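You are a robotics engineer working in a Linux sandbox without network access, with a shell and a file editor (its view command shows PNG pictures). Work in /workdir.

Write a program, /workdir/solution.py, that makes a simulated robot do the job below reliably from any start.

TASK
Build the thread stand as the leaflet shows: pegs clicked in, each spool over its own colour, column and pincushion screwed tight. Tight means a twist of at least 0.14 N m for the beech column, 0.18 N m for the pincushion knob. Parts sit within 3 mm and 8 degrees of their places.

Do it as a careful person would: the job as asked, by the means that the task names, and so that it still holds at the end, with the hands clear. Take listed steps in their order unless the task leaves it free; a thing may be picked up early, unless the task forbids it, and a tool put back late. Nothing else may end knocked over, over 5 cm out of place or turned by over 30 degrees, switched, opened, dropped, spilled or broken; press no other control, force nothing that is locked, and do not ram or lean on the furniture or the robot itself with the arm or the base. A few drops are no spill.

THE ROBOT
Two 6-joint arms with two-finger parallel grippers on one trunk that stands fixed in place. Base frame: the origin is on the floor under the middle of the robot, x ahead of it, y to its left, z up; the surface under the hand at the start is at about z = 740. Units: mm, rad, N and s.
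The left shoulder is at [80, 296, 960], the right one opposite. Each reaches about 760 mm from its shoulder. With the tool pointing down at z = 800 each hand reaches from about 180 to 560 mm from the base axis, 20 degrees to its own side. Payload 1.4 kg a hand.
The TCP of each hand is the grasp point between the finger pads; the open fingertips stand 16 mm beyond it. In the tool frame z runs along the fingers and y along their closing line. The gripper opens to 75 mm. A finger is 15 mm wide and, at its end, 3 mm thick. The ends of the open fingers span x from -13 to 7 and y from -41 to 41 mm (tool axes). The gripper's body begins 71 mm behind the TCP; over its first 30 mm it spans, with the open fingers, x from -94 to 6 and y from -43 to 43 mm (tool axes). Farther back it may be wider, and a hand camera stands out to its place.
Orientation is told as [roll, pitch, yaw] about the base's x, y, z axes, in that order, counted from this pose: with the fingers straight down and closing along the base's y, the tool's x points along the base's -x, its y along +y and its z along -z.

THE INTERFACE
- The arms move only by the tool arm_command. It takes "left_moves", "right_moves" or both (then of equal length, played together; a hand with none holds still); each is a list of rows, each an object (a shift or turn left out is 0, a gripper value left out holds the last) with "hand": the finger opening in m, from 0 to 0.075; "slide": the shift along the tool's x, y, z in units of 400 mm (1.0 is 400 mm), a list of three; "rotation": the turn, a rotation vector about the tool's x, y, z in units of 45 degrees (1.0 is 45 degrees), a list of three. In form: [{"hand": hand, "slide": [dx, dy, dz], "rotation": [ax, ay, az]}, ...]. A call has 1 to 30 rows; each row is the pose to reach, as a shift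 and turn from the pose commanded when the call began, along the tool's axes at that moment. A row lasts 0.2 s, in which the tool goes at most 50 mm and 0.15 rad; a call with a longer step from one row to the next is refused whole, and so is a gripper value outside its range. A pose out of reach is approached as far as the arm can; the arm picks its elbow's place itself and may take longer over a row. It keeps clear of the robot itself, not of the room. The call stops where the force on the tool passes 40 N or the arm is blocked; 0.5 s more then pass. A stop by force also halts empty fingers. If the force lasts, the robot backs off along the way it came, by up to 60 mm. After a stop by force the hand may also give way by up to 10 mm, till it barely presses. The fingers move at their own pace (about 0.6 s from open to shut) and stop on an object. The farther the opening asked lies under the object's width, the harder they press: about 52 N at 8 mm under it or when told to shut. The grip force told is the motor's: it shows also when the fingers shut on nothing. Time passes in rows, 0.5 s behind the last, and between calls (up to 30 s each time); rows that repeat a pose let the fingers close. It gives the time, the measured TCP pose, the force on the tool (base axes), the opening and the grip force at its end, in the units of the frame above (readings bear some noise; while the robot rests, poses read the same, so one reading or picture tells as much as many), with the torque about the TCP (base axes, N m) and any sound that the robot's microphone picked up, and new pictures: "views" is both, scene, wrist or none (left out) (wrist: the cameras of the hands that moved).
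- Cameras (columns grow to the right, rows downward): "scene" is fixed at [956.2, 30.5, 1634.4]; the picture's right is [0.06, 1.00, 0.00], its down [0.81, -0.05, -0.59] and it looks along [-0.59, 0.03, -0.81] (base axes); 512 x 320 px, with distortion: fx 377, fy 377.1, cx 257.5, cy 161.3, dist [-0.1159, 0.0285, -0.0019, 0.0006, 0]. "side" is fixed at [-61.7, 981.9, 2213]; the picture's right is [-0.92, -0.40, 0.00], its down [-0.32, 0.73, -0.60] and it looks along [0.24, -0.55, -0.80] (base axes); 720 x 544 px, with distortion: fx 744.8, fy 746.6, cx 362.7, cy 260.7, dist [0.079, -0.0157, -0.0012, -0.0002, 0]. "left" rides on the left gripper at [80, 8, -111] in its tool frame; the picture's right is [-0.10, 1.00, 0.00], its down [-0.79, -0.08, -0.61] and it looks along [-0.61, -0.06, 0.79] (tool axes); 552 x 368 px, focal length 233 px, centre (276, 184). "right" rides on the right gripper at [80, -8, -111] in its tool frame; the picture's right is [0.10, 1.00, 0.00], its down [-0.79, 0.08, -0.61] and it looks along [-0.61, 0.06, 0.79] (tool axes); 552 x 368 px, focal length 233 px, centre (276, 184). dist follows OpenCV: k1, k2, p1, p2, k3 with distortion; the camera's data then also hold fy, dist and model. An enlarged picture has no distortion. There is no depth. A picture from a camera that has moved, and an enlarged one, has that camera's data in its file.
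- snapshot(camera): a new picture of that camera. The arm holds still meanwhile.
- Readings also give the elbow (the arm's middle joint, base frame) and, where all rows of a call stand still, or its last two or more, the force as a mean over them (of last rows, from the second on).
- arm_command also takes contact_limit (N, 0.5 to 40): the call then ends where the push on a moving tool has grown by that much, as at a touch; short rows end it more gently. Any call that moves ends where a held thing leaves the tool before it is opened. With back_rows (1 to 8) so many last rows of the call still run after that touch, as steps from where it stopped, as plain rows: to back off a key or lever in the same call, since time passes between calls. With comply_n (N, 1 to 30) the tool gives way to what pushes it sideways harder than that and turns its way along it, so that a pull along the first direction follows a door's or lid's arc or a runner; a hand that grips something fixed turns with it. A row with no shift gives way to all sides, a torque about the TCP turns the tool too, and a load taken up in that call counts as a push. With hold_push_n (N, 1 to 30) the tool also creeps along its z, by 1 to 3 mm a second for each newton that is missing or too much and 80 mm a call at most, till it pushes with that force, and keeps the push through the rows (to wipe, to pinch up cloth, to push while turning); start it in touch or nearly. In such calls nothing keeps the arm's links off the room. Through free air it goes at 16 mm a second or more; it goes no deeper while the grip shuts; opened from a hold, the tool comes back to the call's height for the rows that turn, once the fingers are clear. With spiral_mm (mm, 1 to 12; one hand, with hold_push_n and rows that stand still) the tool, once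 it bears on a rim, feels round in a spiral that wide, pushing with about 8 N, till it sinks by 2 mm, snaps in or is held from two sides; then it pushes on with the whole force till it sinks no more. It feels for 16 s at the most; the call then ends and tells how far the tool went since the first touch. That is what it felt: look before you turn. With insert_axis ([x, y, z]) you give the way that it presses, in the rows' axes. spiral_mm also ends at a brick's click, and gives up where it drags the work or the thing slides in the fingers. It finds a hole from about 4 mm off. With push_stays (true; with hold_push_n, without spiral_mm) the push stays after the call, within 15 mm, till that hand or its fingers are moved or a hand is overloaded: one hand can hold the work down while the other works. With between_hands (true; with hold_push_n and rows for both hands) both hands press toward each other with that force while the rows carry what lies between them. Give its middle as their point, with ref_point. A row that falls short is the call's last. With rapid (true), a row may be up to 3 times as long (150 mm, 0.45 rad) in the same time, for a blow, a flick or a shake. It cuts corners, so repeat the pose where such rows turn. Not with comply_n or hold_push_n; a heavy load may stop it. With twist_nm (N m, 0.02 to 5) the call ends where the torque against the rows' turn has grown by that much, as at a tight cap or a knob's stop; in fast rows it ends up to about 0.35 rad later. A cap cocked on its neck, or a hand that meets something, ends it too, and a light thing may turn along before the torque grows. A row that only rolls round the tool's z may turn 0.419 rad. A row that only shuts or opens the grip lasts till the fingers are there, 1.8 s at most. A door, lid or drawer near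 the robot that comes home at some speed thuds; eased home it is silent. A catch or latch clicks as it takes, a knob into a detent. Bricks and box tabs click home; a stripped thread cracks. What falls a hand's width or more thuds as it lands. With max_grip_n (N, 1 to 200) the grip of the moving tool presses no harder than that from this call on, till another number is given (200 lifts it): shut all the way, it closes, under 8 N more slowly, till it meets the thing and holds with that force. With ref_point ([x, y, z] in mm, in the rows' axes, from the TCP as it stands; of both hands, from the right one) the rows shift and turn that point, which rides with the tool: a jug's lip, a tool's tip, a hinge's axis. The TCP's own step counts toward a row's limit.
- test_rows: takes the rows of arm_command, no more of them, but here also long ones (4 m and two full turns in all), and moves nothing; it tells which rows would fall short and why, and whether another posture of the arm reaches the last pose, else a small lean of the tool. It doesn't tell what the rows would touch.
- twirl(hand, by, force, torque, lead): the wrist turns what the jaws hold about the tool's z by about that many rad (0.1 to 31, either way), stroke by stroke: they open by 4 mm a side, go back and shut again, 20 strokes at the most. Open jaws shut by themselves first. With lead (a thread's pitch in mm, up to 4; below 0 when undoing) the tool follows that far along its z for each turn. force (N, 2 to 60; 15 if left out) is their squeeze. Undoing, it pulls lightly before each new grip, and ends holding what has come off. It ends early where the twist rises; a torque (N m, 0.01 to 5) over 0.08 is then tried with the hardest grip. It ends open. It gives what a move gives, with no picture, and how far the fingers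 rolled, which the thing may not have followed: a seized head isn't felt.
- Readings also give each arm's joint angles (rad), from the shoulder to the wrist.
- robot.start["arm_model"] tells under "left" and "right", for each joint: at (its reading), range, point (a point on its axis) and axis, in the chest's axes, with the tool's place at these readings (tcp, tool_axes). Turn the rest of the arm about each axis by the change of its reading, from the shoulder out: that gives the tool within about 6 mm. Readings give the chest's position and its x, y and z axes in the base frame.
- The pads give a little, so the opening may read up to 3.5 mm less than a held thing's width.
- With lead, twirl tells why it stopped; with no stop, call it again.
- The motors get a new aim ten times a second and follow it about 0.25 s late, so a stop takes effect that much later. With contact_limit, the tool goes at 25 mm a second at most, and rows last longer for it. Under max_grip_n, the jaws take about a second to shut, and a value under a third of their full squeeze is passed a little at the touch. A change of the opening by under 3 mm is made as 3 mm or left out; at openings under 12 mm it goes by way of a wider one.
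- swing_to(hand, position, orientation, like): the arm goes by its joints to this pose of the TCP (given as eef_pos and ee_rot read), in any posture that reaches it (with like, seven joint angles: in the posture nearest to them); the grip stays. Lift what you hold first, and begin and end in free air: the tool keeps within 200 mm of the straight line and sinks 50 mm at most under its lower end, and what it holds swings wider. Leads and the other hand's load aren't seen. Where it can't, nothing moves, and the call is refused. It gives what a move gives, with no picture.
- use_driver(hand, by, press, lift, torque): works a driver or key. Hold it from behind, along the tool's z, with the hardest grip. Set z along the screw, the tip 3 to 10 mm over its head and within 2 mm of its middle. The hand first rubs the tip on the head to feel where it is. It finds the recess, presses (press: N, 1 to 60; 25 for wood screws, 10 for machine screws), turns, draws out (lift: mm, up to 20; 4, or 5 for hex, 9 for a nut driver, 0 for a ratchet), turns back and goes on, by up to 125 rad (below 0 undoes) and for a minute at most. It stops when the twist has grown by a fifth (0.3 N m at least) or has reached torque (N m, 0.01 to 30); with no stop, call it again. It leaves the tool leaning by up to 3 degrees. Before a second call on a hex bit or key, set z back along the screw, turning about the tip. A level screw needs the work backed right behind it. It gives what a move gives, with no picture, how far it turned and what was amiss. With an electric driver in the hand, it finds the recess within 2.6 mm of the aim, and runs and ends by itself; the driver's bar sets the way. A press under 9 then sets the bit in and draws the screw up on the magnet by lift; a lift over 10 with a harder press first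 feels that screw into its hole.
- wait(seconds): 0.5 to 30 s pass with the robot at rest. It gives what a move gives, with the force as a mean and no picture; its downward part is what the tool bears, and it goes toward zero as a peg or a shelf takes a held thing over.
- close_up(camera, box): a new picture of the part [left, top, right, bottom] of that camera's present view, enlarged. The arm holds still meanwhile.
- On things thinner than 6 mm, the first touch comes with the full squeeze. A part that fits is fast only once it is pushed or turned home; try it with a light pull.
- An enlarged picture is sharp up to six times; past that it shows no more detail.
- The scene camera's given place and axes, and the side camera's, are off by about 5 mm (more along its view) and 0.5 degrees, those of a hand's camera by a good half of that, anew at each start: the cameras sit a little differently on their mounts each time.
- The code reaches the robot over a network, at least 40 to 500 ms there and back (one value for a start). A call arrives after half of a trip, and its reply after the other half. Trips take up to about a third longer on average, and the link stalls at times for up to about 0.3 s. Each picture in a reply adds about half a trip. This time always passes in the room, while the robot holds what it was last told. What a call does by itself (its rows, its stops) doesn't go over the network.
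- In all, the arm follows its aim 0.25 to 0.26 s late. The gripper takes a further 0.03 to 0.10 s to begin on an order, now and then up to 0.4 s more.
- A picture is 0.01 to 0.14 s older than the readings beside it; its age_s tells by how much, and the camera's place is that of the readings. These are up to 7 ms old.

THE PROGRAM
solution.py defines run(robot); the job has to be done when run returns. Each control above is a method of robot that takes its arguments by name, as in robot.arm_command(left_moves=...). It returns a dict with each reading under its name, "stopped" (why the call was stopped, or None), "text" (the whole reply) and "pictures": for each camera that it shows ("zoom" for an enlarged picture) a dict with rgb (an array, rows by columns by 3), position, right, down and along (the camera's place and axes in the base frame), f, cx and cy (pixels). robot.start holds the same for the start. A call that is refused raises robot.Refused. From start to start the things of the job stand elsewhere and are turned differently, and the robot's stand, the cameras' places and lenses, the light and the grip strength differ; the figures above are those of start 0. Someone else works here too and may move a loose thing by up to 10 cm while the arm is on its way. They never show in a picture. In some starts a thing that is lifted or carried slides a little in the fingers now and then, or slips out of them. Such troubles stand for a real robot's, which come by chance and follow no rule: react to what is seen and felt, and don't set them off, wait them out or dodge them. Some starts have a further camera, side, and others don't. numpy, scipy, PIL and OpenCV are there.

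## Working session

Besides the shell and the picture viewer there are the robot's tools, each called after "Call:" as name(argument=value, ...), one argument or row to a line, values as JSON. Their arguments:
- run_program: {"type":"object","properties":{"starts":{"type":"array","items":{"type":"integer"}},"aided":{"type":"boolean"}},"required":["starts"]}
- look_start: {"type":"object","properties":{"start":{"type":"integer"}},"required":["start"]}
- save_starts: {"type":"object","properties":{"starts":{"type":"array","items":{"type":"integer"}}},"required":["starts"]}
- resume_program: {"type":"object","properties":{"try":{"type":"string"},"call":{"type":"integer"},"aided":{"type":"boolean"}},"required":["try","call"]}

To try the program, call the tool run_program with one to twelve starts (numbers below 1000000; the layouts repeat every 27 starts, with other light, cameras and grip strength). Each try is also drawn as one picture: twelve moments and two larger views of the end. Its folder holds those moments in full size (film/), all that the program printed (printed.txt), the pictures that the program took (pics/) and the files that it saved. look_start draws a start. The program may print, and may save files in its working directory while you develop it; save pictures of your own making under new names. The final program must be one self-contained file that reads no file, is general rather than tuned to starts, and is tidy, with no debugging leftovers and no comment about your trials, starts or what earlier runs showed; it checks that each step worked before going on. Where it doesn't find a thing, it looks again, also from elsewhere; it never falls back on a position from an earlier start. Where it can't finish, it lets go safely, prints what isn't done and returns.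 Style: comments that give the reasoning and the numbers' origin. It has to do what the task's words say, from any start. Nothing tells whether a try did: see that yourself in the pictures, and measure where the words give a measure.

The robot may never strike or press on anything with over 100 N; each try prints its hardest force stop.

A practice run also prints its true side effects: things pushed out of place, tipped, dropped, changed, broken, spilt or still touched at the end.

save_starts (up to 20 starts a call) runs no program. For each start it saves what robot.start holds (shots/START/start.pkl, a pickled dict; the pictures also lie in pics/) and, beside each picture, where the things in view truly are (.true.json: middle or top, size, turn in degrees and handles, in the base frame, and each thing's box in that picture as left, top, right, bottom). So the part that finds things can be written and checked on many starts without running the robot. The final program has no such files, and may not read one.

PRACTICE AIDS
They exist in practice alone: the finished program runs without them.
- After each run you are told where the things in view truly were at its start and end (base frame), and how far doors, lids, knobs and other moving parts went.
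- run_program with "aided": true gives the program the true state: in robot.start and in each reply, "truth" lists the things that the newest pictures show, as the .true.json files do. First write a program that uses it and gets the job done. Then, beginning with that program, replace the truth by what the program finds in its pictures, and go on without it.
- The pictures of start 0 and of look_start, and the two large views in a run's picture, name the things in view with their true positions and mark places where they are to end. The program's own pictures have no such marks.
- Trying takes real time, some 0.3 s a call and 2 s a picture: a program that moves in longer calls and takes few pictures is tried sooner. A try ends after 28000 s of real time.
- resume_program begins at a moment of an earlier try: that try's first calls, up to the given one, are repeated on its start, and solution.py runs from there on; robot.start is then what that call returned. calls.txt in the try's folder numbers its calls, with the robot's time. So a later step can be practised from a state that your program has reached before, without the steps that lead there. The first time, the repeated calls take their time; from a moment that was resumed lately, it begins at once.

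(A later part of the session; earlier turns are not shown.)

```bash
cd /workdir && cat src/p7_plan.py src/p9_job.py
```

```text
# ---------------------------------------------------------------------------------------- choosing grips

YAWS = np.radians(np.arange(0, 360, 10))
LEANS = np.radians(np.arange(-70, 71, 10))
PICK_PLAY, RELEASE_PLAY = 16.0, 10.0      # the fingers open this much wider than the part


class Seat:
    """Where a part is to go: a place on the base, or on the part of another seat."""

    def __init__(self, kind, under, place, colour=None, yaw=0.0):
        self.kind, self.under, self.own, self.colour = kind, under, shift(place) @ about(Z, yaw), colour
        self.part, self.done = None, False       # a part that is on it may still have to be pressed or screwed

    def __str__(self):
        return str(Thing(self.kind, None, self.colour))

    @property
    def host(self):
        return self.under.part if isinstance(self.under, Seat) else self.under

    @property
    def pose(self):
        return self.host.pose @ self.own

    @property
    def skew(self):
        """How far its part is turned from the way it is to stand."""
        return self.kind.least_turn(yaw_of(inv(self.pose) @ self.part.pose))

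    def takes(self, thing):
        return thing.kind is self.kind and thing.colour == self.colour and not thing.mounted


class Hold:
    """A way to hold a thing: with which arm, how the thing then sits in the tool's axes, and at what cost."""

    def __init__(self, cost, thing, arm, lean, grasp):
        self.cost, self.thing, self.arm, self.lean, self.grasp = cost, thing, arm, lean, grasp


def pad(lean):
    """The point of the pads that goes onto a part's axis, set so that a leaning axis stays between them."""
    return np.array([4 * np.sin(lean) - 0.7, 0.0, 11.0])


def grips(kind, lean, yaws=YAWS):
    """The tool's poses round a part, in the part's axes. The fingertips' corners stay above its foot."""
    corners = carry(hand_turn(0.0, lean), grid((FINGER_FRONT[0], FINGER_BACK), [0], FINGER_Z[:1]) - pad(lean))
    return shift(max(kind.hold, 1 - corners[:, 2].min()) * Z) @ hand_turn(yaws, lean) @ shift(-pad(lean))


def flip(kind):
    return shift(kind.shape.top * Z) @ about(X, np.pi)


def lean_cost(lean):
    """A leaning hand needs more room, sees less and aims worse."""
    return (lean / 0.5) ** 2


def rate(bench, arm, tools, opening, solids, watch, rise):
    """The cost of working at each of these poses; infinite where the arm can't or the hand doesn't fit.

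    Costs of up to about 4 each are laid on little room, on a blocked view of the points to watch, on
    joints near their limits, there or rise mm higher, and on coming near the leaflet.
    """
    cost = np.full(len(tools), np.inf)
    margins = arm.margin(shift(np.outer((0, rise), Z))[:, None] @ tools) + [[0], [0.06]]
    able = margins.min(0) > 0
    if able.any():
        tools, q = tools[able], arm.joints(tools[able])
        room = bench.clearance(tools, hand_points(opening), solids)
        hidden = np.array([blocked(watch, eye, solids + (0, 0, 2.5, 0, 0)).mean() for eye in (tools @ arm.lens)[:, :3, 3]])
        cost[able] = (np.where(room > 2, 4 * np.maximum(1 - room / 14, 0) ** 2, np.inf) + 4 * hidden
                      + 2 * (np.maximum(1 - margins[:, able] / 0.35, 0) ** 2).sum(0) + 0.1 * q[:, ROLL] ** 2
                      + bench.overhang(tools) / 30)
    return cost


def rate_picks(bench, arm, thing, lean):
    """The grips on a loose thing at one lean, as the tool's poses in the thing's axes, and their costs."""
    kind, own = thing.kind, grips(thing.kind, lean)
    if kind.reversible and not thing.upright:
        own = np.concatenate([own, flip(kind) @ own])
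    tools, rims = thing.pose @ own, carry(thing.pose, kind.shape.rims())
    cost = rate(bench, arm, tools, kind.width + PICK_PLAY, bench.solids(thing), rims[::4], kind.reach)
    able = np.flatnonzero(np.isfinite(cost))
    if len(able):
        points = hand_points(kind.width + 8)
        fits = gap(carry(own[able], points), kind.shape.solids) > 1.5
        fits &= carry(tools[able], points)[..., 2].min(1) > rims[:, 2].min() - 1
        cost[able[~fits]] = np.inf
    for closing in thing.failed:
        cost += 3 * (tools[:, :3, 1] @ closing) ** 8
    return own, cost


def rate_places(bench, arm, kind, grasp, pose):
    """The tool's poses that set a part, held as grasp says, on a seat at this pose, and their costs."""
    tools = pose @ about(Z, YAWS) @ inv(grasp)
    watch = carry(pose, np.c_[circle(kind.shape.radius + 3, 8), np.full(8, kind.lead + 1)])
    cost = rate(bench, arm, shift(kind.drop * Z) @ tools, kind.width + RELEASE_PLAY, bench.solids(arm.held), watch, kind.lead + 15)
    return tools, cost + 2 * abs(kind.least_turn(YAWS))


def rate_rests(bench, arm, kind, grasp, place):
    """The tool's poses that set a part down at a place, and their costs.

    It may be let go tilted by up to 0.6 of its tipping angle; it then drops onto its foot by itself.
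    """
    radius = kind.shape.solids[0, 2]
    tilts = span(0.6 * np.arctan(2 * radius / kind.shape.top) - 0.08, 0.16)
    axis = grasp[1, :3]                                           # the closing line, in the part's axes
    poses = shift(place + np.outer(radius * abs(np.sin(tilts)) + 1, Z))[:, None] @ about(Z, YAWS) @ about(axis, tilts)[:, None]
    tools = (poses @ inv(grasp)).reshape(-1, 4, 4)
    cost = rate(bench, arm, tools, kind.width + RELEASE_PLAY, bench.solids(arm.held), place[None] + 5 * Z, 30)
    return tools, cost + np.repeat(4 * abs(tilts), len(YAWS))


def holds(bench, things):
    """All ways to hold one of these things, the cheapest first."""
    found = [Hold(0.0, thing, thing.host, None, thing.own) for thing in things if thing.host]
    for thing in () if found else things:
        for arm in bench.free_arms:
            for lean in LEANS:
                own, cost = rate_picks(bench, arm, thing, lean)
                if np.isfinite(cost.min()):
                    cost += lean_cost(lean) + 0.3 * (arm is not bench.working)
                    found.append(Hold(cost.min(), thing, arm, lean, upended(thing.kind, inv(own[cost.argmin()]))))
    return sorted(found, key=lambda hold: hold.cost)


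def upended(kind, grasp):
    """A part that is alike at both ends has its foot at the end that points away from the hand."""
    return grasp @ flip(kind) if kind.reversible and grasp[2, 2] > 0 else grasp


def cheapest(options, rating):
    """The least sum of a hold's cost and of the costs that rating gives for it, and that hold."""
    best = (np.inf, None)
    for hold in options:
        if hold.cost < best[0]:
            best = min(best, (hold.cost + rating(hold)[1].min(), hold), key=lambda one: one[0])
    return best


def transfers(bench, seats, options):
    """For each seat that can be filled: the least cost, the hold for it and the seat; the cheapest first."""
    found = [(*cheapest([hold for hold in options if seat.takes(hold.thing)],
                        lambda hold: rate_places(bench, hold.arm, seat.kind, hold.grasp, seat.pose)), seat)
             for seat in seats]
    return sorted((one for one in found if one[1]), key=lambda one: one[0])


def rate_grips(bench, arm, part, lean):
    """The tool's poses round a mounted part at one lean, and their costs."""
    tools, kind = shift(part.place) @ grips(part.kind, lean), part.kind
    return tools, rate(bench, arm, tools, kind.width + RELEASE_PLAY, bench.solids(part), part.place[None] + 200 * Z, kind.reach)


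def best_grip(bench, part, angle=0.0):
    """How to grip a mounted part so that it can be turned by an angle: the arm, the lean and the hand's yaw."""
    ways = []
    for arm in bench.free_arms:
        for lean in LEANS:
            tools, cost = rate_grips(bench, arm, part, lean)
            turned = shift(part.place) @ grips(part.kind, lean, YAWS + angle)
            cost[(arm.margin(turned) < 0) | (abs(arm.joints(turned) - arm.joints(tools))[:, ROLL] > 2)] = np.inf
            ways.append((cost.min() + lean_cost(lean) + 0.3 * (arm is not bench.working), arm, lean, YAWS[cost.argmin()]))
    cost, *way = min(ways, key=lambda way: way[0])
    if np.isinf(cost):
        raise Setback(f"no hand can grip the {part}")
    return way


def best_stroke(bench, part):
    """How to turn a mounted part clockwise: the arm, the lean, and the hand's first and last yaw."""
    best = (np.inf, None)
    for arm in bench.free_arms:
        for lean in sorted(LEANS, key=abs):
            if lean_cost(lean) > best[0]:
                break
            tools, costs = rate_grips(bench, arm, part, lean)
            able = costs < 5
            # A step from one yaw to the next is no step if the roll joint would have to go right round.
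            roll = arm.joints(tools)[:, ROLL]
            steps = able & np.roll(able, 1) & (abs(roll - np.roll(roll, 1)) < 1)
            runs = [np.cumprod(np.roll(steps, -first - 1)[::-1]).sum() for first in range(len(YAWS))]
            first, angle = YAWS[np.argmax(runs)], min(max(runs) * YAWS[1], 3.0)
            spare = (max(runs) * YAWS[1] - angle) / 2
            if angle:
                cost = 4 / angle + lean_cost(lean) + 0.3 * (arm is not bench.working)
                best = min(best, (cost, (arm, lean, first - spare, first - spare - angle)), key=lambda one: one[0])
    if best[1] is None:
        raise Setback(f"no hand can turn the {part}")
    return best[1]


# ---------------------------------------------------------------------------------------- the job

EASY = 5.0          # a transfer that costs more than this is worth turning the base for
SKEW = 0.06         # the shelf is left turned by no more than this: less than half of the 8 degrees allowed
PATIENCE = 14       # the steps that may pass without a part being finished


def leaflet(bench):
    """All seats in the leaflet's order. The heights are those of the faces that the parts come to rest on."""
    colours = bench.discs or list(HUES)
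    column = Seat(COLUMN, bench.base, 3.3 * Z)
    pegs = [Seat(PEG, bench.base, socket + 1.3 * Z) for socket in SOCKETS]
    spools = [Seat(SPOOL, peg, 19 * Z, colour) for peg, colour in zip(pegs, colours)]
    # In the leaflet's view from above, one of the shelf's pins is opposite the red spool.
    shelf = Seat(SHELF, column, 70.6 * Z, yaw=np.pi + 2 * np.pi / 5 * colours.index("red"))
    bobbins = [Seat(BOBBIN, shelf, pin + 6.9 * Z) for pin in SHELF_PINS]
    return [column, *pegs, *spools, shelf, *bobbins, Seat(CUSHION, column, 92.6 * Z)]


def helpful_turn(bench, seats, options, present):
    """The least turn of the base that makes a seat easy, or else the one that helps most; None if none helps."""
    pose, best = bench.base.pose, (present - 2, None)
    for angle in np.arange(0.3, 2 * np.pi, 0.3):
        bench.base.pose = pose @ about(Z, -angle)
        found = transfers(bench, seats, options)
        if found and found[0][0] < best[0] - 0.3:
            best = (found[0][0], angle)
        if best[1] and best[0] < EASY - 2:
            break
    bench.base.pose = pose
    return best[1]


def vacancies(bench, thing):
    """The places where a part can stand."""
    radius, solids = thing.kind.shape.radius, bench.solids(thing)
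    return [place for place, size in bench.vacant
            if size > radius - 6 and gap(place[None] + 5 * Z, solids) > radius + 10
            and (thing.host or not thing.upright or norm(place - thing.place) > 30)]


def stop_over(bench, seats, options):
    """Stands a part that can't go straight to its seat on the vacant place from which it goes on best."""
    ways = []
    for thing in {hold.thing for hold in options}:
        for place in vacancies(bench, thing):
            cost, hold = cheapest([hold for hold in options if hold.thing is thing],
                                  lambda hold: rate_rests(bench, hold.arm, thing.kind, hold.grasp, place))
            if hold:
                onward = transfers(bench, seats, holds(bench, [Thing(thing.kind, shift(place), thing.colour)]))
                ways.append((cost + (onward[0][0] if onward else 20), hold, place))
    if not ways:
        raise Setback(f"no way is found to bring the {seats[0]} to its place")
    _, hold, place = min(ways, key=lambda way: way[0])
    note("stop over", hold.thing, hold.arm.side, hold.lean, place)  #dev
    if not hold.arm.held:
        pick(bench, hold)
        bench.gauge(hold.arm)
    stand_on(bench, hold.arm, place)


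def finish(bench, seat):
    """Makes sure that a part which has been put on is home, and tight if it is screwed."""
    if seat.kind.twist:
        screw(bench, seat)
    if excess(bench, bench.working, seat) >= HOME:
        if seat.kind.twist:
            raise Setback(f"the {seat} is tight but not down")
        press_home(bench, seat)
    else:
        seat.done = True
        print(f"The {seat} is on.")


def advance(bench, seats):
    """Takes one step towards filling the open seats of the kind that comes first."""
    kind = next(seat.kind for seat in seats if not seat.done)
    shelf = next(seat for seat in seats if seat.kind is SHELF)
    seats = [seat for seat in seats if seat.kind is kind and not seat.done]
    for seat in seats:
        if seat.part:
            return finish(bench, seat)
    if kind is CUSHION and abs(shelf.skew) > SKEW and not bench.working.held:
        note("true up", np.degrees(shelf.skew))  #dev
        return true_up(bench, shelf)
    things = [thing for thing in bench.things if any(seat.takes(thing) for seat in seats)]
    if not things:
        return hunt(bench, kind, seats[0].colour)
    options = holds(bench, things)
    # A part that has to be held at more than 45 degrees is first stood up; a peg can't stand.
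    direct = [hold for hold in options if kind is PEG or hold.grasp[2, 2] < -0.7]
    found = transfers(bench, seats, direct)
    note("PLAN", kind.name, now(), [(round(cost, 1), hold.arm.side, hold.lean and round(np.degrees(hold.lean))) for cost, hold, _ in found])  #dev
    easy = [one for one in found if one[0] < EASY]
    if direct and not easy and kind in (PEG, SPOOL):
        angle = helpful_turn(bench, seats, direct, found[0][0] if found else np.inf)
        if angle:
            note("turn base", angle)  #dev
            return turn_base(bench, next(thing for thing in bench.things if thing.kind is COLUMN), angle)
    if not found:
        return stop_over(bench, seats, options)
    _, hold, seat = easy[-1] if easy else found[0]        # the hardest first, while it has few neighbours
    if not hold.arm.held:
        pick(bench, hold)
    put(bench, hold.arm, seat)


def recover(bench):
    """After a setback: takes the working hand up into free air, and searches for what it has lost."""
    arm = bench.working
    if arm is None:
        return
    arm.relax()
    lost = arm.held if arm.held and arm.opening < arm.held.kind.width / 2 else None
    if lost:
        lost.attach(None)
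        arm.held = None
    withdraw(bench, arm)
    if lost:
        miss(bench, lost)


def persist(bench, step, finished):
    """Repeats a step, with a recovery after each setback, till finished() holds. Tells whether it came to that."""
    patience, shaken = PATIENCE, False
    while patience > 0 and not finished():
        try:
            if shaken:
                shaken = False
                recover(bench)
            step()
            patience -= 1
        except (Setback, bench.Refused) as setback:
            print(f"Setback: {setback}.")
            note("SETBACK", setback, now())  #dev
            patience, shaken = patience - getattr(setback, "weight", 1), True
    return finished()


def clear_away(bench):
    """Puts back what is still held and takes both hands away from the stand."""
    for arm in sorted(bench.arms, key=lambda arm: arm is not bench.working):
        withdraw(bench, arm)
        if arm.held:
            set_down(bench, arm, arm.source)
        bench.park(arm)
    bench.clear = True


def run(robot):
    robot = spy(robot)  #dev
    bench = Bench(robot)
    watch(bench)  #dev
    ready = persist(bench, lambda: survey(bench), lambda: bench.surveyed)
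    seats = leaflet(bench)
    for count in range(1, len(seats) + 1):
        ready = ready and persist(bench, lambda: advance(bench, seats), lambda: sum(seat.done for seat in seats) >= count)
        ready = ready and not enough(bench, seats)  #dev
    persist(bench, lambda: clear_away(bench), lambda: bench.clear)
    left = [str(seat) for seat in seats if not seat.done]
    print("Not done: " + ", ".join(left) + "." if left else "The thread stand is built.")
    note("END", now())  #dev
```

```bash
cd /workdir && cat src/p8_skills.py
```

```text
# ---------------------------------------------------------------------------------------- taking and leaving

def shut(arm, kind):
    """Closes the fingers, and tells whether they have a part of this kind between them."""
    arm.relax(0)
    note("   shut", kind.name, arm.opening)  #dev
    return abs(arm.opening + 1.3 - kind.width) < 2.2          # the pads give by 1.3 mm


def over(pose, thing):
    """The tool's pose straight above this one at which the fingertips are clear of a thing."""
    lowest = carry(pose, finger_points(thing.kind.width))[:, 2].min()
    return shift(max(thing.solids()[:, 4].max() + 14 - lowest, 0) * Z) @ pose


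def leave(arm, part):
    """Opens the fingers round a part and draws them up."""
    arm.relax(part.kind.width + RELEASE_PLAY)
    if arm.held:
        arm.held = None
        part.attach(None)
    arm.line(over(arm.pose, part))


def miss(bench, thing):
    """A part isn't where it was thought to be: forgets it and searches for it."""
    print(f"The {thing} isn't where it was expected; looking for it.")
    bench.things.remove(thing)
    hunt(bench, thing.kind, thing.colour, thing.middle)
    raise Setback(f"the {thing} has turned up elsewhere")


def pick(bench, hold):
    """Takes a loose part. It is sighted from just above, and once more between the open fingers."""
    arm, thing, kind = hold.arm, hold.thing, hold.thing.kind
    bench.use(arm)
    for attempt in range(4):
        own, cost = rate_picks(bench, arm, thing, hold.lean)
        cost += bool(attempt) * norm(difference(thing.pose @ own, arm.pose)[:, 3:], axis=1)
        if np.isinf(cost.min()):
            raise Setback(f"the {thing} can't be taken as planned")
        grip = own[cost.argmin()]
        step = difference(over(thing.pose @ grip, thing), arm.pose)
        if attempt and norm(step[:2]) < 6 and norm(step[3:]) < 0.12:
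            break
        bench.travel(arm, over(thing.pose @ grip, thing), kind.width + PICK_PLAY)
        if not bench.spot(arm, thing, 20):
            miss(bench, thing)
    arm.line(thing.pose @ grip, 9)
    note("   down", err(arm, thing.pose @ grip))  #dev
    if not bench.spot(arm, thing, 4):
        arm.line(over(arm.pose, thing))
        miss(bench, thing)
    arm.aim(pad(hold.lean), carry(thing.pose @ grip, pad(hold.lean)[None])[0], 2.0, leeway=2.0)
    note("   aimed", err(arm, thing.pose @ grip))  #dev
    if not shut(arm, kind):
        thing.failed.append(arm.pose[:3, 1])
        arm.relax(kind.width + PICK_PLAY)
        arm.line(over(arm.pose, thing))
        raise Setback(f"the fingers didn't get the {thing}")
    if thing.upright and kind not in (PEG, BOBBIN):           # those two may stand on holders
        bench.vacant.append((thing.place, kind.shape.radius))
    # The fingers draw the part into their middle, and square to them.
    grasp = upended(kind, inv(arm.pose) @ thing.pose)
    grasp = about(np.cross(Y, grasp[:3, 2]), grasp[1, 2]) @ grasp
    grasp[1, 3] = 0
    arm.held, arm.source = thing, arm.pose
    thing.host, thing.own, thing.slots, thing.failed = arm, grasp, None, []
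    arm.line(shift(30 * Z) @ arm.pose, 8)


def set_down(bench, arm, tool):
    """Lets go of the held part at a pose of the tool at which it touches the ground."""
    bench.use(arm)
    bench.travel(arm, shift(30 * Z) @ tool)
    arm.line(tool, 6, free=False)
    arm.lower(4)
    leave(arm, arm.held)


def stand_on(bench, arm, place):
    """Stands the held part on a vacant place."""
    part = arm.held
    tools, cost = rate_rests(bench, arm, part.kind, part.own, place)
    if np.isinf(cost.min()):
        raise Setback(f"the {part} can't be set down")
    set_down(bench, arm, tools[cost.argmin()])
    part.pose = shift(place) @ about(Z, yaw_of(part.pose))
    if not bench.spot(arm, part, 25):
        miss(bench, part)


# ---------------------------------------------------------------------------------------- putting parts on

def watch_base(bench, arm, radius=10.0):
    """Measures the base from where the hand is. If it has been moved, finds it, and the step is planned anew."""
    if not bench.spot_base(arm, radius):
        print("The base isn't where it was expected; looking for it.")
        withdraw(bench, arm)
        find_base(bench, arm)
        raise Setback("the base has been found again")


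def sight_mouth(bench, arm, seat):
    """Where a seat's mouth is, as this hand's camera sees it now.

    Pegs and shelf have play, so a seat on one of them is measured on that part itself.
    """
    watch_base(bench, arm)
    if seat.host.kind in (PEG, SHELF) and bench.inspect(arm, seat.host) is None:
        seat.under.done = False
        withdraw(bench, arm)
        find_base(bench, arm)
        raise Setback(f"the {seat.host} doesn't show in its place")
    return carry(seat.pose, seat.kind.lead * Z[None])[0]


def hover(arm, mouth, height):
    """The tool's pose that has the held part upright and ready to be lowered onto a mouth."""
    return arm.poised(shift(mouth) @ about(Z, yaw_of(arm.held.pose)) @ inv(arm.held.own), height)


def line_up(bench, arm, seat, offset):
    """Brings the held part, upright, about 7 mm over the mouth of its seat. Returns where the mouth is."""
    part = arm.held
    for _ in range(8):
        bench.gauge(arm)
        foot = part.own[:3, 3]
        mouth = sight_mouth(bench, arm, seat) + arm.pose[:3, :2] @ offset * (1, 1, 0)
        q = arm.solve(foot, mouth)
        aside = 260 * norm((q - arm.q)[[PITCH, YAW]])
        note("   line_up aside %.1f tilt %.1f height %.1f" % (aside, np.degrees(tilt_of(arm.tool(q) @ part.own)), part.place[2] - mouth[2]))  #dev
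        if aside > 6 or tilt_of(arm.tool(q) @ part.own) > 0.035 or not 3 < part.place[2] - mouth[2] < 13:
            arm.line(hover(arm, mouth, 8), 6)
            continue
        arm.aim(foot, mouth, 0.5, height=7, leeway=3.5)
        note("   aimed", 260 * (arm.solve(foot, mouth) - arm.q)[[PITCH, YAW]])  #dev
        if aside < 2.5:
            return mouth
    raise Setback(f"the {part} can't be lined up with its seat")


def enter(arm, mouth):
    """Lowers the held part onto a mouth and coaxes it in with 4 N. Tells whether it has sunk in.

    The chamfers draw it in from 2 mm off, and it then sinks by 3 mm or more. The camera may misjudge the
    depth by 2 mm, but not what the coaxing adds to it; so that counts twice.
    """
    part = arm.held
    arm.lower(part.place[2] - mouth[2] + min(part.kind.lead / 2.2, 8))
    note("   lowered", part.place - mouth, arm.force)  #dev
    depth = first = mouth[2] - part.place[2]
    if depth < 4.5:
        arm.press(4, part.own[:3, 3], wiggle=1.0)
        note("   coaxed", part.place - mouth, arm.force)  #dev
        depth = mouth[2] - part.place[2]
    if 2 * depth - first > 3.3:
        return True
    # It stands on the rim. That tells its height, and so how far it is along the camera's line of sight.
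    ray = part.place - arm.locate(arm.lens[:3, 3])
    part.pose = shift(ray * depth / ray[2]) @ part.pose
    return False


def click_in(bench, arm, seat, mouth):
    """Presses a peg harder and harder till its catch is heard to snap, or its collar is seen to be down."""
    peg = arm.held
    for force in range(8, 33, 3):                    # push fits take 5 to about 25 N
        try:
            arm.press(force, peg.own[:3, 3])
        except Setback:
            if not snapped(arm):
                raise
        note("   pressed", force, peg.place - mouth, arm.force, snapped(arm))  #dev
        if snapped(arm):
            return True
        if norm((peg.place - mouth)[:2]) > 6:        # it is on the rim after all, and swings in the fingers
            break
    arm.relax()
    bench.gauge(arm)
    depth = sight_mouth(bench, arm, seat) - peg.place
    note("   no snap", depth)  #dev
    return depth[2] > PEG.lead - 2.5 and norm(depth[:2]) < 3


def snapped(arm):
    return "snap" in arm.heard or "click" in arm.heard


def slide_on(arm, seat):
    """Takes a part that has found its pin down along it, to just above its seat."""
    part = arm.held
    goal = shift([*part.place[:2], seat.pose[2, 3] + seat.kind.drop - 1]) @ about(Z, yaw_of(part.pose))
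    goal[:2, 3] = (goal[:2, 3] + seat.pose[:2, 3]) / 2
    if part.place[2] > goal[2, 3] + 2:
        arm.line(goal @ inv(part.own), 6, free=False)
    note("   slid", part.place - seat.pose[:3, 3], arm.force)  #dev
    if part.place[2] > goal[2, 3] + 4:
        arm.press(4, part.own[:3, 3], wiggle=1.0)
        note("   coaxed", part.place - seat.pose[:3, 3], arm.force)  #dev


def put(bench, arm, seat):
    """Puts the held part on its seat and lets go of it."""
    part, kind = arm.held, seat.kind
    bench.use(arm)
    bench.gauge(arm)
    tools, cost = rate_places(bench, arm, kind, part.own, seat.pose)
    if np.isinf(cost.min()):
        raise Setback(f"the {part} can't be put on as it is held")
    bench.travel(arm, arm.poised(shift(kind.lead * Z) @ tools[cost.argmin()], 20))
    # The camera is least sure along its line of sight, so later tries feel along the tool's x first.
    for offset in ((0, 0), (0, 0), (0, 0), (1.5, 0), (-1.5, 0), (0, 1.3), (0, -1.3), (3, 0), (-3, 0)):
        mouth, arm.heard = line_up(bench, arm, seat, offset), ""
        if enter(arm, mouth):
            watch_base(bench, arm)
            if kind is not PEG or click_in(bench, arm, seat, mouth):
                break
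        note("   MISSED", offset)  #dev
        arm.line(shift(15 * Z) @ arm.pose, 6, free=False)
    else:
        raise Setback(f"the {part} doesn't go on")
    if kind is not PEG:
        slide_on(arm, seat)
    yaw = kind.least_turn(yaw_of(inv(seat.pose) @ part.pose))
    seat.part, arm.held, part.host, part.own, part.home = part, None, seat.host, seat.own @ about(Z, yaw), seat.own
    leave(arm, part)


def excess(bench, arm, seat):
    """How far a part stands above its seat. If it shows there from no side, the seat is open again."""
    part, heights = seat.part, []
    for yaw in (None, 0.8, -0.8):
        if yaw:
            bench.face(arm, part.middle, 230, yaw, 0.4)
        watch_base(bench, arm, 15)
        if seat.host.kind is SHELF:                  # it may have spun
            bench.inspect(arm, seat.host)
        height = bench.inspect(arm, part, seat.kind.lead)
        note("   excess", height)  #dev
        if height is not None:
            heights.append(height)
            if height < HOME:
                break
    if not heights:
        seat.part = None
        miss(bench, part)
    return heights[-1]


def reach_for(bench, arm, part, lean, yaw):
    """Takes the open fingers down round a mounted part."""
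    bench.use(arm)
    bench.travel(arm, over(shift(part.place) @ grips(part.kind, lean, yaw), part), part.kind.width + RELEASE_PLAY)
    for _ in range(2):
        watch_base(bench, arm, 15)
        goal = shift(part.place + part.kind.drop / 2 * Z) @ grips(part.kind, lean, yaw)
        if norm(difference(goal, arm.pose)[:2]) < 4:
            break
        arm.line(over(goal, part))
    arm.line(goal, 9)


def press_home(bench, seat):
    """Takes a part that has stuck on its way down, and presses it on."""
    part = seat.part
    arm, lean, yaw = best_grip(bench, part)
    reach_for(bench, arm, part, lean, yaw)
    if shut(arm, part.kind):
        arm.press(25 if part.kind is PEG else 8, pad(lean), wiggle=1.0)
    leave(arm, part)


# ---------------------------------------------------------------------------------------- turning

def turning(bench, part, push, piece):
    """Turns a mounted part clockwise, stroke after stroke, pressing it down. Yields the arm after each piece."""
    kind = part.kind
    arm, lean, first, last = best_stroke(bench, part)
    note("   strokes", arm.side, np.degrees([lean, first, last]))  #dev
    count = max(1, round((first - last) / piece))
    piece = (first - last) / count
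    reach_for(bench, arm, part, lean, first)
    while shut(arm, kind):
        axis, start = shift(part.place), arm.pose
        for done in range(count):
            angles = -piece * (done + ease(int(piece / 0.09) + 2))
            arm.bear_along(arm.joints(axis @ about(Z, angles) @ inv(axis) @ start), push, pad(lean))
            note("   piece", done, err(arm, axis @ about(Z, angles[-1]) @ inv(axis) @ start), state(arm))  #dev
            yield arm, piece
        arm.relax(kind.width + RELEASE_PLAY)
        watch_base(bench, arm, 20)
        yaws = last + (first - last) * ease(int((first - last) / 0.09) + 2)
        arm.glide(arm.joints(shift(part.place + kind.drop / 2 * Z) @ grips(kind, lean, yaws)))
    raise Setback(f"the fingers didn't get the {part}")


def screw(bench, seat):
    """Screws a part down till the twist is well past what counts as tight."""
    part, turned, idle = seat.part, 0.0, []
    for arm, piece in turning(bench, part, 7.0, 0.5):
        turned += piece
        twist = arm.moment[2] - np.median(idle or [0.15])
        if twist > 1.6 * part.kind.twist or turned > 60:
            break
        idle.append(arm.moment[2])
    note("   screwed", turned, twist, "crack" in arm.heard)  #dev
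    leave(arm, part)
    if turned > 60:
        raise Setback(f"the {part} doesn't get tight")


def turn_base(bench, column, angle):
    """Turns the base clockwise by its column, which only tightens that further."""
    for arm, piece in turning(bench, column, 0.0, 0.3):
        bench.base.pose, bench.base.slots = bench.base.pose @ about(Z, -piece), None
        angle -= piece
        if angle < piece / 2:
            break
    leave(arm, column)
    watch_base(bench, arm, 25)


def true_up(bench, seat):
    """Turns the shelf, which spins freely on the column, till its pins stand as the leaflet shows them."""
    shelf = seat.part
    arm, lean, yaw = best_grip(bench, shelf, -seat.skew)
    reach_for(bench, arm, shelf, lean, yaw)
    if shut(arm, SHELF):
        watch_base(bench, arm)
        bench.inspect(arm, shelf)
        axis = shift(shelf.place)
        turns = axis @ about(Z, -seat.skew * ease(8)) @ inv(axis)
        arm.glide(arm.joints(turns @ arm.pose), free=False)
        shelf.pose = turns[-1] @ shelf.pose
    leave(arm, shelf)
    watch_base(bench, arm)
    bench.inspect(arm, shelf)
    note("   trued", np.degrees(seat.skew))  #dev


def withdraw(bench, arm):
    """Takes a hand, with what it holds, straight up till it is higher than the stand."""
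    if arm.gripping and not arm.held:
        arm.relax(arm.opening + RELEASE_PLAY)
    lowest = carry(arm.pose, bench.bulk(arm, arm.WIDEST))[:, 2].min()
    if lowest < bench.top + 15:
        arm.line(shift((bench.top + 20 - lowest) * Z) @ arm.pose, free=False)
```

```bash
cd /workdir && cat src/p5_bench.py src/p6_find.py
```

```text
# ---------------------------------------------------------------------------------------- the work place

class Bench:
    """The two arms and what is known to stand before them."""

    CHEST, LEDGE = 130.0, (165.0, 875.0)     # how far ahead the robot's own front reaches; and its ledge, and how high
    SIGHT = np.array([-np.sin(0.3), 0, np.cos(0.3)])   # the middle of the camera's sector that the fingers leave free
    # The share of a model's edges that a picture has to bear out. Things that are there reach 0.45 to 0.8.
    CREDIBLE = 0.4

    def __init__(self, robot):
        self.Refused = robot.Refused
        self.surveyed = self.clear = False
        self.calibration = Calibration()
        self.arms = [Arm(robot, side, self.calibration) for side in ("left", "right")]
        self.base = Thing(BASE, shift([430, 0, BASE.foot]))      # until it is found: in the middle of the arms' reach
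        self.things = [self.base]
        self.discs = None                                        # the colours under the sockets
        self.working = None                                      # the arm that has the space
        self.vacant = []                                         # flat places that parts have been taken from
        self.leaflet = np.inf                                    # how far ahead the leaflet may begin
        # The hands travel above this: at first above the tallest part, the column.
        self.floor = TRAY + COLUMN.shape.top

    def solids(self, *without):
        return np.vstack([np.zeros((0, 5))] + [thing.solids() for thing in self.things if thing not in without])

    @property
    def stand(self):
        """The base and all that has been mounted on it."""
        return [thing for thing in self.things if thing.mounted or thing is self.base]

    @property
    def top(self):
        """How high the stand reaches as it now is."""
        return max(thing.solids()[:, 4].max() for thing in self.stand)

    @property
    def free_arms(self):
        return [arm for arm in self.arms if not arm.held]

    # ---- moving about

    def clearance(self, tools, points, solids, floor=TRAY):
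        """How near points that ride with the tool come to anything, for each of the tool's poses."""
        cloud = carry(tools, points)
        # The fingertips have to go down to the table; the rest stays above the trays' rims.
        floor = floor + np.interp(points[:, 2], (-10, 10), (8, -15))
        room = np.min([cloud[..., 2] - floor, cloud[..., 0] - self.CHEST, (cloud[..., ::2] - self.LEDGE).max(-1)], (0, -1))
        low, high = cloud.reshape(-1, 3).min(0) - 30, cloud.reshape(-1, 3).max(0) + 30
        near = ((solids[:, :2] + solids[:, 2:3] > low[:2]) & (solids[:, :2] - solids[:, 2:3] < high[:2])).all(1)
        near &= (solids[:, 4] > low[2]) & (solids[:, 4] > solids[:, 3])
        return np.minimum(room, gap(cloud, solids[near]))

    def overhang(self, tools):
        """How far the hand reaches into the leaflet's space at each pose. The leaflet leans back by 30 degrees."""
        corners = carry(tools, np.vstack([grid(*limits) for limits in BOXES] + [pad(0)]))
        return np.maximum(corners[..., 0] - 0.5 * (corners[..., 2] - TABLE) - self.leaflet, 0).max(-1)

    @staticmethod
    def bulk(arm, opening):
        """Points all over a hand and what it holds, in the tool's axes."""
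        points = hand_points(opening)
        return np.vstack([points, carry(arm.held.own, arm.held.kind.shape.rims())]) if arm.held else points

    def park(self, arm):
        self.travel(arm, shift([270, 470 * arm.sign, 980]) @ hand_turn(0.7 * arm.sign, 0))

    def use(self, arm):
        """Gives the space to this arm: the other one goes out to its own side."""
        if self.working is not arm:
            self.park(self.arms[arm is self.arms[0]])
            self.working = arm

    def travel(self, arm, pose, opening=None):
        """Takes the tool up, across and down to a pose, high enough to pass everything by 25 mm."""
        points, solids = self.bulk(arm, max(arm.opening, opening or 0)), self.solids(arm.held)
        ends = np.array([arm.q, arm.joints(pose)])
        # On the way the elbow stays well bent, or else no straighter than at the nearer end.
        bends = np.interp(range(40), (7, 12, 27, 32), np.insert(np.clip(ends[:, ELBOW] - STRAIGHT, 0.18, 0.5), 1, (0.5, 0.5)))
        ends = unfold(ends)
        heights = np.array([arm.tool()[2, 3], pose[2, 3]])
        ways = []
        for rise in (0, 15, 30, 50, 75, 100, 135, 170):
            tops = ends + np.outer(heights.max() + rise - heights, np.eye(6)[2])
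            way = np.vstack([np.linspace(ends[0], tops[0], 8), np.linspace(*tops, 24), np.linspace(tops[1], ends[1], 8)])
            way = np.clip(fold(way, least_bend=bends), LOWEST + 0.05, HIGHEST - 0.05)
            ways.append((self.clearance(arm.tool(way[8:-8]), points, solids, self.floor).min(), way))
            if ways[-1][0] >= 25:
                break
        way = max(ways, key=lambda one: one[0])[1]
        steps = difference(chain(way[1:]), chain(way[:-1]))
        length = np.r_[0, np.cumsum(np.maximum(norm(steps[:, :3], axis=1), 320 * norm(steps[:, 3:], axis=1)) + 1e-6)]
        marks = length[-1] * ease(int(length[-1] / 26) + 4)
        arm.glide(np.array([np.interp(marks, length, angles) for angles in way.T]).T, opening)

    def viewpoint(self, arm, target, distance, yaw=0.0, lean=0.2):
        """The pose nearest to the wished one from which the hand camera has the target in free sight.

        yaw counts from the line between the arm's shoulder and the target.
        """
        options = grid(span(2.1, 0.15), np.arange(-0.5, 0.75, 0.1), distance * np.array([0.85, 1, 1.2, 1.45]))
        outward = target - arm.mount[:3, 3]
        turns = hand_turn(np.arctan2(outward[1], outward[0]) + options[:, 0], options[:, 1])
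        tools = shift(target) @ turns @ shift(-np.outer(options[:, 2], self.SIGHT) - arm.lens[:3, 3])
        cost = abs(options[:, 0] - yaw) + 2 * abs(options[:, 1] - lean) + 3 * abs(np.log(options[:, 2] / distance))
        cost[(arm.margin(tools) < 0.05) | (self.overhang(tools) > 0)] = np.inf
        points, solids = self.bulk(arm, arm.WIDEST), self.solids(arm.held)
        for index in np.argsort(cost)[:np.isfinite(cost).sum()]:
            if self.clearance(tools[index], points, solids, self.floor) > 25:
                return tools[index]
        raise Setback(f"the {arm.side} hand can't get a view of {np.round(target)}")

    def face(self, arm, target, distance, yaw=0.0, lean=0.2):
        """Takes a hand's camera to where it sees a target."""
        self.use(arm)
        self.travel(arm, self.viewpoint(arm, target, distance, yaw, lean), None if arm.held else arm.WIDEST)

    def nearest_arm(self, place):
        return min(self.arms, key=lambda arm: norm(place - arm.mount[:3, 3]) - 60 * (arm is self.working))

    # ---- looking at a thing

    def look(self, arm, thing, around):
        """A picture that holds a thing and so many millimetres round it."""
        shape = thing.kind.shape
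        ring = circle(shape.radius + around, 8)
        ends = (shape.solids[:, 3].min() - (0 if thing.upright else around), shape.top + (0 if thing.upright else around))
        return View.take(arm, carry(thing.pose, np.vstack([np.c_[ring, np.full(8, z)] for z in ends])))

    def credible(self, view, kind, sighting):
        """Whether a sighting is good enough to act on. Bobbins and pincushion also have to be pink or red."""
        if kind is BASE:
            # Each part on it adds its own play, so right and wrong fits alike score less as the stand grows.
            return sighting.support > max(0.46 - 0.014 * len(self.stand), 0.25) and sighting.coverage > 0.08
        if sighting.support < self.CREDIBLE or sighting.coverage < 0.25:
            return False
        return kind not in (BOBBIN, CUSHION) or reddish(view.band_hue(kind, sighting.pose, None))

    def sight_fingers(self, arm):
        """Ties the camera to the open fingertips; its place on the hand is given only to about 3 mm."""
        view = View.take(arm, carry(arm.pose, grid([0], (-55, 55), (25, -15))))
        view.faces = []
        offsets = grid(span(7, 1.25), span(7, 1.25), span(12, 3)) @ view.camera[:3, :3].T
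        sighting = search(view, Fingertips(arm.opening), [view.tool], offsets, spread(5, 0.005), None)
        shown = carry(inv(view.camera) @ sighting.pose, pad(0)[None])
        note("   fingers", arm.side, "%.2f" % sighting.support, carry(inv(view.tool) @ sighting.pose, pad(0)[None]) - pad(0))  #dev
        if sighting.support > 0.6:
            self.calibration.update(arm.slots, lambda errors: (carry(arm.true_lens(errors), shown) - pad(0))[:, 0],
                                    0.4 ** 2 * np.eye(3))

    def sight_base(self, view, radius):
        """Looks for the base, with all that has been mounted on it, within a radius of where it was.

        A narrow search leaves it turned as it was: often little more than its round rim is in the picture.
        """
        shape, pose = Shape.of(self.stand, self.base.pose), self.base.pose
        step, tilt = 2.5 / sharpness(shape), min(radius / 1000, 0.06)
        return search(view, shape, pose @ about(Z, span(min(radius / 250, np.pi / 5), 0.16)),
                      grid(span(radius, step), span(radius, step), span(radius / 10, 4 * step)),
                      spread((radius / 2, radius / 2, radius / 4), (tilt, tilt, radius / 400)), self.solids(*self.stand), pose)

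    def spot_base(self, arm, radius):
        """Measures the base from where the hand is. Returns False if it isn't where it was."""
        view = self.look(arm, self.base, radius)
        sighting = self.sight_base(view, radius)
        seen(view, "base", self.base, sighting)  #dev
        return self.credible(view, BASE, sighting) and self.learn(view, self.base, sighting)

    def spot(self, arm, thing, radius):
        """Measures a loose part from where the hand is. Returns False if it isn't where it was."""
        view, shape = self.look(arm, thing, radius + 4), thing.kind.shape
        step = 2.5 / sharpness(shape)
        spreads = spread((20, 20, 5), (0.03, 0.03, 0.2) if thing.upright else 0.15)
        starts = thing.pose @ about(Z, span(0.3, 0.15) if thing.kind.sides else np.zeros(1))
        sighting = search(view, shape, starts, grid(span(radius, step), span(radius, step), [0]), spreads, self.solids(thing))
        seen(view, "spot", thing, sighting)  #dev
        return self.credible(view, thing.kind, sighting) and self.learn(view, thing, sighting)

    def inspect(self, arm, part, high=0.0):
        """Measures a mounted part. It has a millimetre of play on its pin, and may stand up to high mm too high.

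        Returns how far it stands above its seat, or None if it doesn't show there.
        """
        view, kind = self.look(arm, part, 6 + high / 2), part.kind
        group = [thing for thing in self.things if part in (thing, thing.host)]     # the shelf goes with its bobbins
        home = part.host.pose @ shift(part.home[:3, 3]) @ about(Z, yaw_of(part.own))
        starts = home @ about(Z, span(np.pi / kind.sides, 0.1) if kind.sides else np.zeros(1))
        ray = (part.middle - view.eye) / norm(part.middle - view.eye)
        sighting = search(view, Shape.of(group, part.pose), starts, grid(span(3, 1), span(3, 1), np.arange(0, high + 1, 1.5)),
                          spread((1, 1, 0.7 + high), (0.02, 0.02, 1)) + np.pad(np.outer(5 * ray, 5 * ray), (0, 3)),
                          self.solids(*group), home)
        seen(view, "inspect", part, sighting)  #dev
        # The picture leaves the distance in doubt by about 1.5 mm. That the part is on its pin, within
        # 0.6 mm as a rule, narrows this down; and if it is home, its seat's height settles it.
        offset = (sighting.pose - home)[:3, 3]
        likely = offset - ray * (offset[:2] @ ray[:2]) / (ray[:2] @ ray[:2] + (0.6 / 1.5) ** 2)
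        if sighting.support < self.CREDIBLE - 0.05 or sighting.coverage < 0.15 or norm(likely[:2]) > 4:
            return None
        if not kind.twist:
            part.pose = shift(-ray * offset[2] / ray[2] if likely[2] < HOME else likely - offset) @ sighting.pose
        return likely[2]

    def gauge(self, arm):
        """Measures how the part sits in the fingers.

        It can slide along its axis and swing about the closing line. A shift across the pads would look
        much like both together, so that is allowed only where nothing else fits. For the same reason
        a new pose has to fit clearly better than the old one.
        """
        part, shape = arm.held, arm.held.kind.shape
        view = self.look(arm, part, 12)
        pose, pivot = part.pose, carry(view.tool, pad(0)[None])[0]
        along, closing = pose[:3, 2], view.tool[:3, 1]
        across, lever = np.cross(closing, along), pose[:3, 3] - pivot
        old = best = view.reduced(pivot, 4.5).fit(shape, pose, spread(0.01, 0.0001), None, (3,))
        for slides, swings, aside, gain in ((span(3, 1), span(0.05, 0.0125), 0.3, 0.04),
                                            (span(18, 1.5), span(0.6, 0.05), 3.0, 0.18)):
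            if best.support + gain < 0.7:
                modes = np.array([np.r_[aside * across, 0, 0, 0], np.r_[0.3 * closing, 0, 0, 0], np.r_[2 * along, 0, 0, 0],
                                  np.r_[0, 0, 0, 0.1 * along], 0.02 * np.r_[np.cross(closing, lever), closing],
                                  0.002 * np.r_[np.cross(across, lever), across]])
                starts = shift(pivot) @ about(closing, swings)[:, None] @ shift(np.outer(slides, along) - pivot) @ pose
                sighting = search(view, shape, starts.reshape(-1, 4, 4), np.zeros((1, 3)), modes.T @ modes, None)
                if sighting.support > best.support + gain and sighting.coverage > 0.7 * old.coverage:
                    best = sighting
        seen(view, "held", part, best)  #dev
        if best.support < 0.25:
            raise Setback(f"the {part} doesn't show in the fingers")
        part.pose = best.pose

    def learn(self, view, thing, sighting):
        """Takes a thing's pose from a sighting; one that stands upright also corrects the calibration."""
        if tilt_of(sighting.pose) > 0.1 and thing is not self.base:
            thing.pose, thing.slots = sighting.pose if thing.kind.sides else unspun(sighting.pose), None
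            return True
        arm, calibration = view.arm, self.calibration
        relative = inv(view.camera) @ sighting.pose
        # The distance comes from the size in the picture, and the models' radii are good to about 0.1 mm.
        ray = sighting.pose[:3, 3] - view.eye
        noise = 4 * sighting.covariance + spread(0.0, 0.3 / thing.kind.shape.radius)
        noise[:3, :3] += np.outer(ray, ray) * (0.12 / thing.kind.shape.radius + 0.001) ** 2

        def misfit(unknowns):
            errors, place = unknowns[:, :-4], unknowns[:, -4:]
            pose = arm.true_tool(errors, view.q) @ arm.true_lens(errors) @ relative
            return difference(pose, shift(place[:, :3]) @ about(Z, place[:, 3]))

        def update():
            return calibration.update(np.r_[arm.slots, thing.slots], misfit, noise + calibration.UNEXPLAINED)

        if thing.slots is None or not update():
            note("      new slots", thing, thing.slots is None)  #dev
            # A new thing, or one that has been moved: only its height is known. Loose parts stand on
            # the table or a tray, 4 mm apart.
            thing.slots = calibration.enrol([*sighting.pose[:2, 3], thing.kind.foot, yaw_of(sighting.pose)],
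                                            [100, 100, 0.3 if thing.kind in (BASE, PEG) else 4, 1])
            if not update():
                note("      REJECTED", thing)  #dev
                thing.slots = None
                if thing is self.base:
                    return False
        for other in self.things:
            if other.slots is not None:
                other.pose = shift(calibration.state[other.slots[:3]]) @ about(Z, calibration.state[other.slots[3]])
        # The next move starts from this very posture, so this sighting counts for more than the filter's
        # mean. The filter only lends it the height and the knowledge that the thing stands level.
        view.refresh()
        pose = view.camera @ relative
        if thing.slots is not None:
            level = shift([*pose[:2, 3], thing.place[2]]) @ about(Z, yaw_of(pose))
            doubt = np.diag([1.0 + calibration.covariance[thing.slots[2], thing.slots[2]], 0.003 ** 2, 0.003 ** 2])
            pose = displaced(pose, noise[:, 2:5] @ np.linalg.solve(noise[2:5, 2:5] + doubt, difference(level, pose)[2:5]))
        thing.pose = shift(pose[:3, 3]) @ about(Z, yaw_of(pose))
        return True


def reddish(hue):
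    """Wood, trays and steel lie below 0 in the sum of both hues, whatever the light; pink thread above 0.25."""
    return hue is None or hue.sum() > 0.13


# ---------------------------------------------------------------------------------------- finding things

def disc_hues(bench, view):
    """The colours round the five sockets of the base; None where one is hidden."""
    pose, stand = bench.base.pose, bench.stand
    eye, solids = carry(inv(pose), view.eye[None])[0], Shape.of(stand, pose).solids
    rings = np.c_[circle(18.5, 24), np.zeros(24)] + SOCKETS[:, None]
    return [view.hue(carry(pose, ring[~blocked(ring, eye, solids)]), bench.solids(*stand)) for ring in rings]


def orient(bench, view, sighting):
    """The base looks alike from five sides, but for its colours: turns a sighting to match them, if they show."""
    bench.base.pose = sighting.pose
    hues = disc_hues(bench, view)
    if bench.discs is None:
        if any(hue is None for hue in hues):
            return False
        distances = norm(np.array(hues)[:, None] - np.array(list(HUES.values())), axis=2)
        bench.discs = [list(HUES)[index] for index in linear_sum_assignment(distances ** 2)[1]]
    poses, mismatches = sighting.pose @ about(Z, np.arange(5) * 2 * np.pi / 5), []
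    for bench.base.pose in poses:
        errors = [norm(hue - HUES[name]) for hue, name in zip(disc_hues(bench, view), bench.discs) if hue is not None]
        mismatches.append(np.mean(errors) if len(errors) > 1 else np.inf)
    note("   orient", np.round(100 * np.array(mismatches)))  #dev
    bench.base.pose = sighting.pose = poses[np.argmin(mismatches)]
    return np.isfinite(min(mismatches))


def find_base(bench, arm):
    """Searches the base round where it was."""
    base, last, floor = bench.base, bench.base.pose, bench.floor
    bench.floor = max(floor, bench.top + 15)                  # the stand may be anywhere
    try:
        for aside, yaw in ((0, 0), (0, 0.8), (200, 0), (-200, 0), (0, -0.8)):
            base.pose = shift(aside * Y) @ last
            bench.face(arm, base.place, 400, yaw, 0.3)
            view = bench.look(arm, base, 150)
            sighting = bench.sight_base(view, 150)
            seen(view, "find", base, sighting)  #dev
            if bench.credible(view, BASE, sighting) and orient(bench, view, sighting) and bench.learn(view, base, sighting):
                last = base.pose
                return
        raise Missing("the base can't be found")
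    finally:
        base.pose, bench.floor = last, floor


def calibrate(bench, arm):
    """Shows an arm's camera the base from five very different postures, which brings out the arm's errors."""
    find_base(bench, arm)
    if np.isinf(bench.leaflet):
        bench.leaflet = bench.base.place[0] + 190          # it stands a hand's width or more behind the base
    for distance, yaw, lean in ((290, -1.1, 0), (290, 1.1, 0), (280, 0, -0.5), (300, 0, 0.55)):
        bench.face(arm, bench.base.place, distance, yaw, lean)
        bench.sight_fingers(arm)
        if not bench.spot_base(arm, 40):
            find_base(bench, arm)
    hues = disc_hues(bench, bench.look(arm, bench.base, 0))
    # Yellow is left out: how much blue it shows depends on the exposure.
    casts = [hue - HUES[name] for hue, name in zip(hues, bench.discs) if hue is not None and name != "yellow"]
    arm.cast = arm.cast + np.median(casts or [(0, 0)], axis=0)


def overview(bench, arm, x, y, yaw=0.0):
    """A picture of the table 150 mm round a place."""
    target = np.array([x, y, TRAY])
    bench.face(arm, target, 360, yaw, 0.25)
    view = View.take(arm, np.c_[circle(150, 8), np.zeros(8)] + target)
    seen(view, "survey")  #dev
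    return view


def overviews(bench, arm, yaw=0.0):
    """Overlapping pictures of all that an arm can reach on its half of the table."""
    for x, y in ((430, 90), (590, 90), (590, 290), (590, 490), (430, 490), (430, 290), (280, 90), (280, 290), (280, 490)):
        try:
            if x < bench.leaflet + 50:
                yield overview(bench, arm, x, y * arm.sign, yaw)
        except Setback as setback:
            print(setback)


def candidates(bench, views, kinds, tilts, least):
    """What may be loose parts of these kinds in the views, the likeliest first."""
    found, solids = [], bench.solids()
    for view in views:
        view.refresh()
        for kind in kinds:
            for sighting in sweep(view, kind, kind.attitudes(tilts), solids, kind.count + 2):
                hue = view.band_hue(kind, sighting.pose, solids) if kind.band else None
                # The leaflet's pictures look like parts, too.
                if sighting.quality > least and (kind is SPOOL or reddish(hue)) and sighting.pose[0, 3] < bench.leaflet + 80:
                    found.append((sighting.quality, Thing(kind, sighting.pose, colour_of(kind, hue))))
    return [thing for _, thing in sorted(found, key=lambda one: -one[0])]


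def colour_of(kind, hue):
    return min(HUES, key=lambda name: norm(hue - HUES[name])) if kind is SPOOL and hue is not None else None


def welcome(bench, thing):
    """Whether a part that has been sighted is one of those still missing, in a place that is free."""
    alike = [other for other in bench.things if other.kind is thing.kind and other.colour == thing.colour]
    missing = len(alike) < (bool(thing.colour) if thing.kind is SPOOL else thing.kind.count)
    axis = carry(thing.pose, np.outer((0.2, 0.5, 0.8), thing.kind.shape.top * Z))
    return missing and gap(axis, bench.solids()) > min(0.7 * thing.kind.shape.radius, 0.4 * thing.kind.width)


def survey(bench):
    """Calibrates both arms and notes all parts that stand upright. Each is looked at closely before it is taken."""
    views = []
    for arm in bench.arms[::-1]:
        calibrate(bench, arm)
        views.extend(overviews(bench, arm))
    for thing in candidates(bench, views, PARTS, [0.0], bench.CREDIBLE + 0.06):
        thing.pose = shift(thing.place) @ about(Z, yaw_of(thing.pose))
        if welcome(bench, thing):
            bench.things.append(thing)
            note("found", thing, thing.place, truth_of(bench, thing))  #dev
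    for kind in PARTS:
        while sum(thing.kind is kind for thing in bench.things) < kind.count and gather(bench, views, kind, None):
            pass
    bench.floor = TRAY + 30                                # above the trays' rims and whatever else may lie about
    bench.surveyed = True


def confirm(bench, thing):
    """Takes close looks at a likely part, in whatever way it may stand, lean or lie. Two of them have to agree."""
    kind, arm, sighted = thing.kind, bench.nearest_arm(thing.place), False
    for yaw, lean in ((0.0, 0.15), (0.9, 0.4), (-0.9, 0.3)):
        middle = thing.middle
        try:
            bench.face(arm, middle, 220 + kind.shape.top / 2, yaw, lean)
        except Setback:
            continue
        if sighted and bench.spot(arm, thing, 8):
            return True
        view = View.take(arm, middle + (max(kind.shape.radius, kind.shape.top / 2) + 16) * grid(*[(-1, 1)] * 3))
        starts = shift([*middle[:2], TRAY - 1]) @ kind.attitudes([0.0, 0.4, 0.8, np.pi / 2])
        sighting = search(view, kind.shape, [thing.pose, *starts], grid(span(12, 1.5), span(12, 1.5), [0]),
                          spread((10, 10, 6), 0.2), bench.solids(), tries=8)
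        seen(view, "confirm", thing, sighting)  #dev
        if sighting.support > bench.CREDIBLE + 0.05 and bench.credible(view, kind, sighting):
            thing.colour = colour_of(kind, view.band_hue(kind, sighting.pose, bench.solids()) if kind.band else None)
            sighted = bench.learn(view, thing, sighting)
        elif yaw and not sighted:
            break
    return False


def gather(bench, views, kind, colour):
    """Takes a close look at what may be a missing part in the views. Tells whether one that is wanted is found."""
    for tilts in ([0.0], [np.pi / 2] + [0.6] * (kind is BOBBIN)):
        tried = []
        for thing in candidates(bench, views, [kind], tilts, bench.CREDIBLE - 0.1):
            if len(tried) < 3 and welcome(bench, thing) and all(norm(thing.middle - place) > 15 for place in tried):
                tried.append(thing.middle)
                if confirm(bench, thing) and welcome(bench, thing):
                    bench.things.append(thing)
                    note("hunted", thing, thing.place, np.degrees(tilt_of(thing.pose)), truth_of(bench, thing))  #dev
                    if colour in (None, thing.colour):
                        return True
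    return False


def hunt(bench, kind, colour, near=None):
    """Searches for a missing part: round a place if one is given, then everywhere, then from other sides."""
    def rounds():
        if near is not None:
            for yaw in (0.0, 1.0):
                yield [overview(bench, bench.nearest_arm(near), *near[:2], yaw)]
        for yaw in (0.0, 0.9):
            for arm in sorted(bench.arms, key=lambda arm: arm is not bench.working):
                yield list(overviews(bench, arm, yaw))

    if not any(gather(bench, views, kind, colour) for views in rounds()):
        raise Missing(f"no {Thing(kind, None, colour)} can be found")
```

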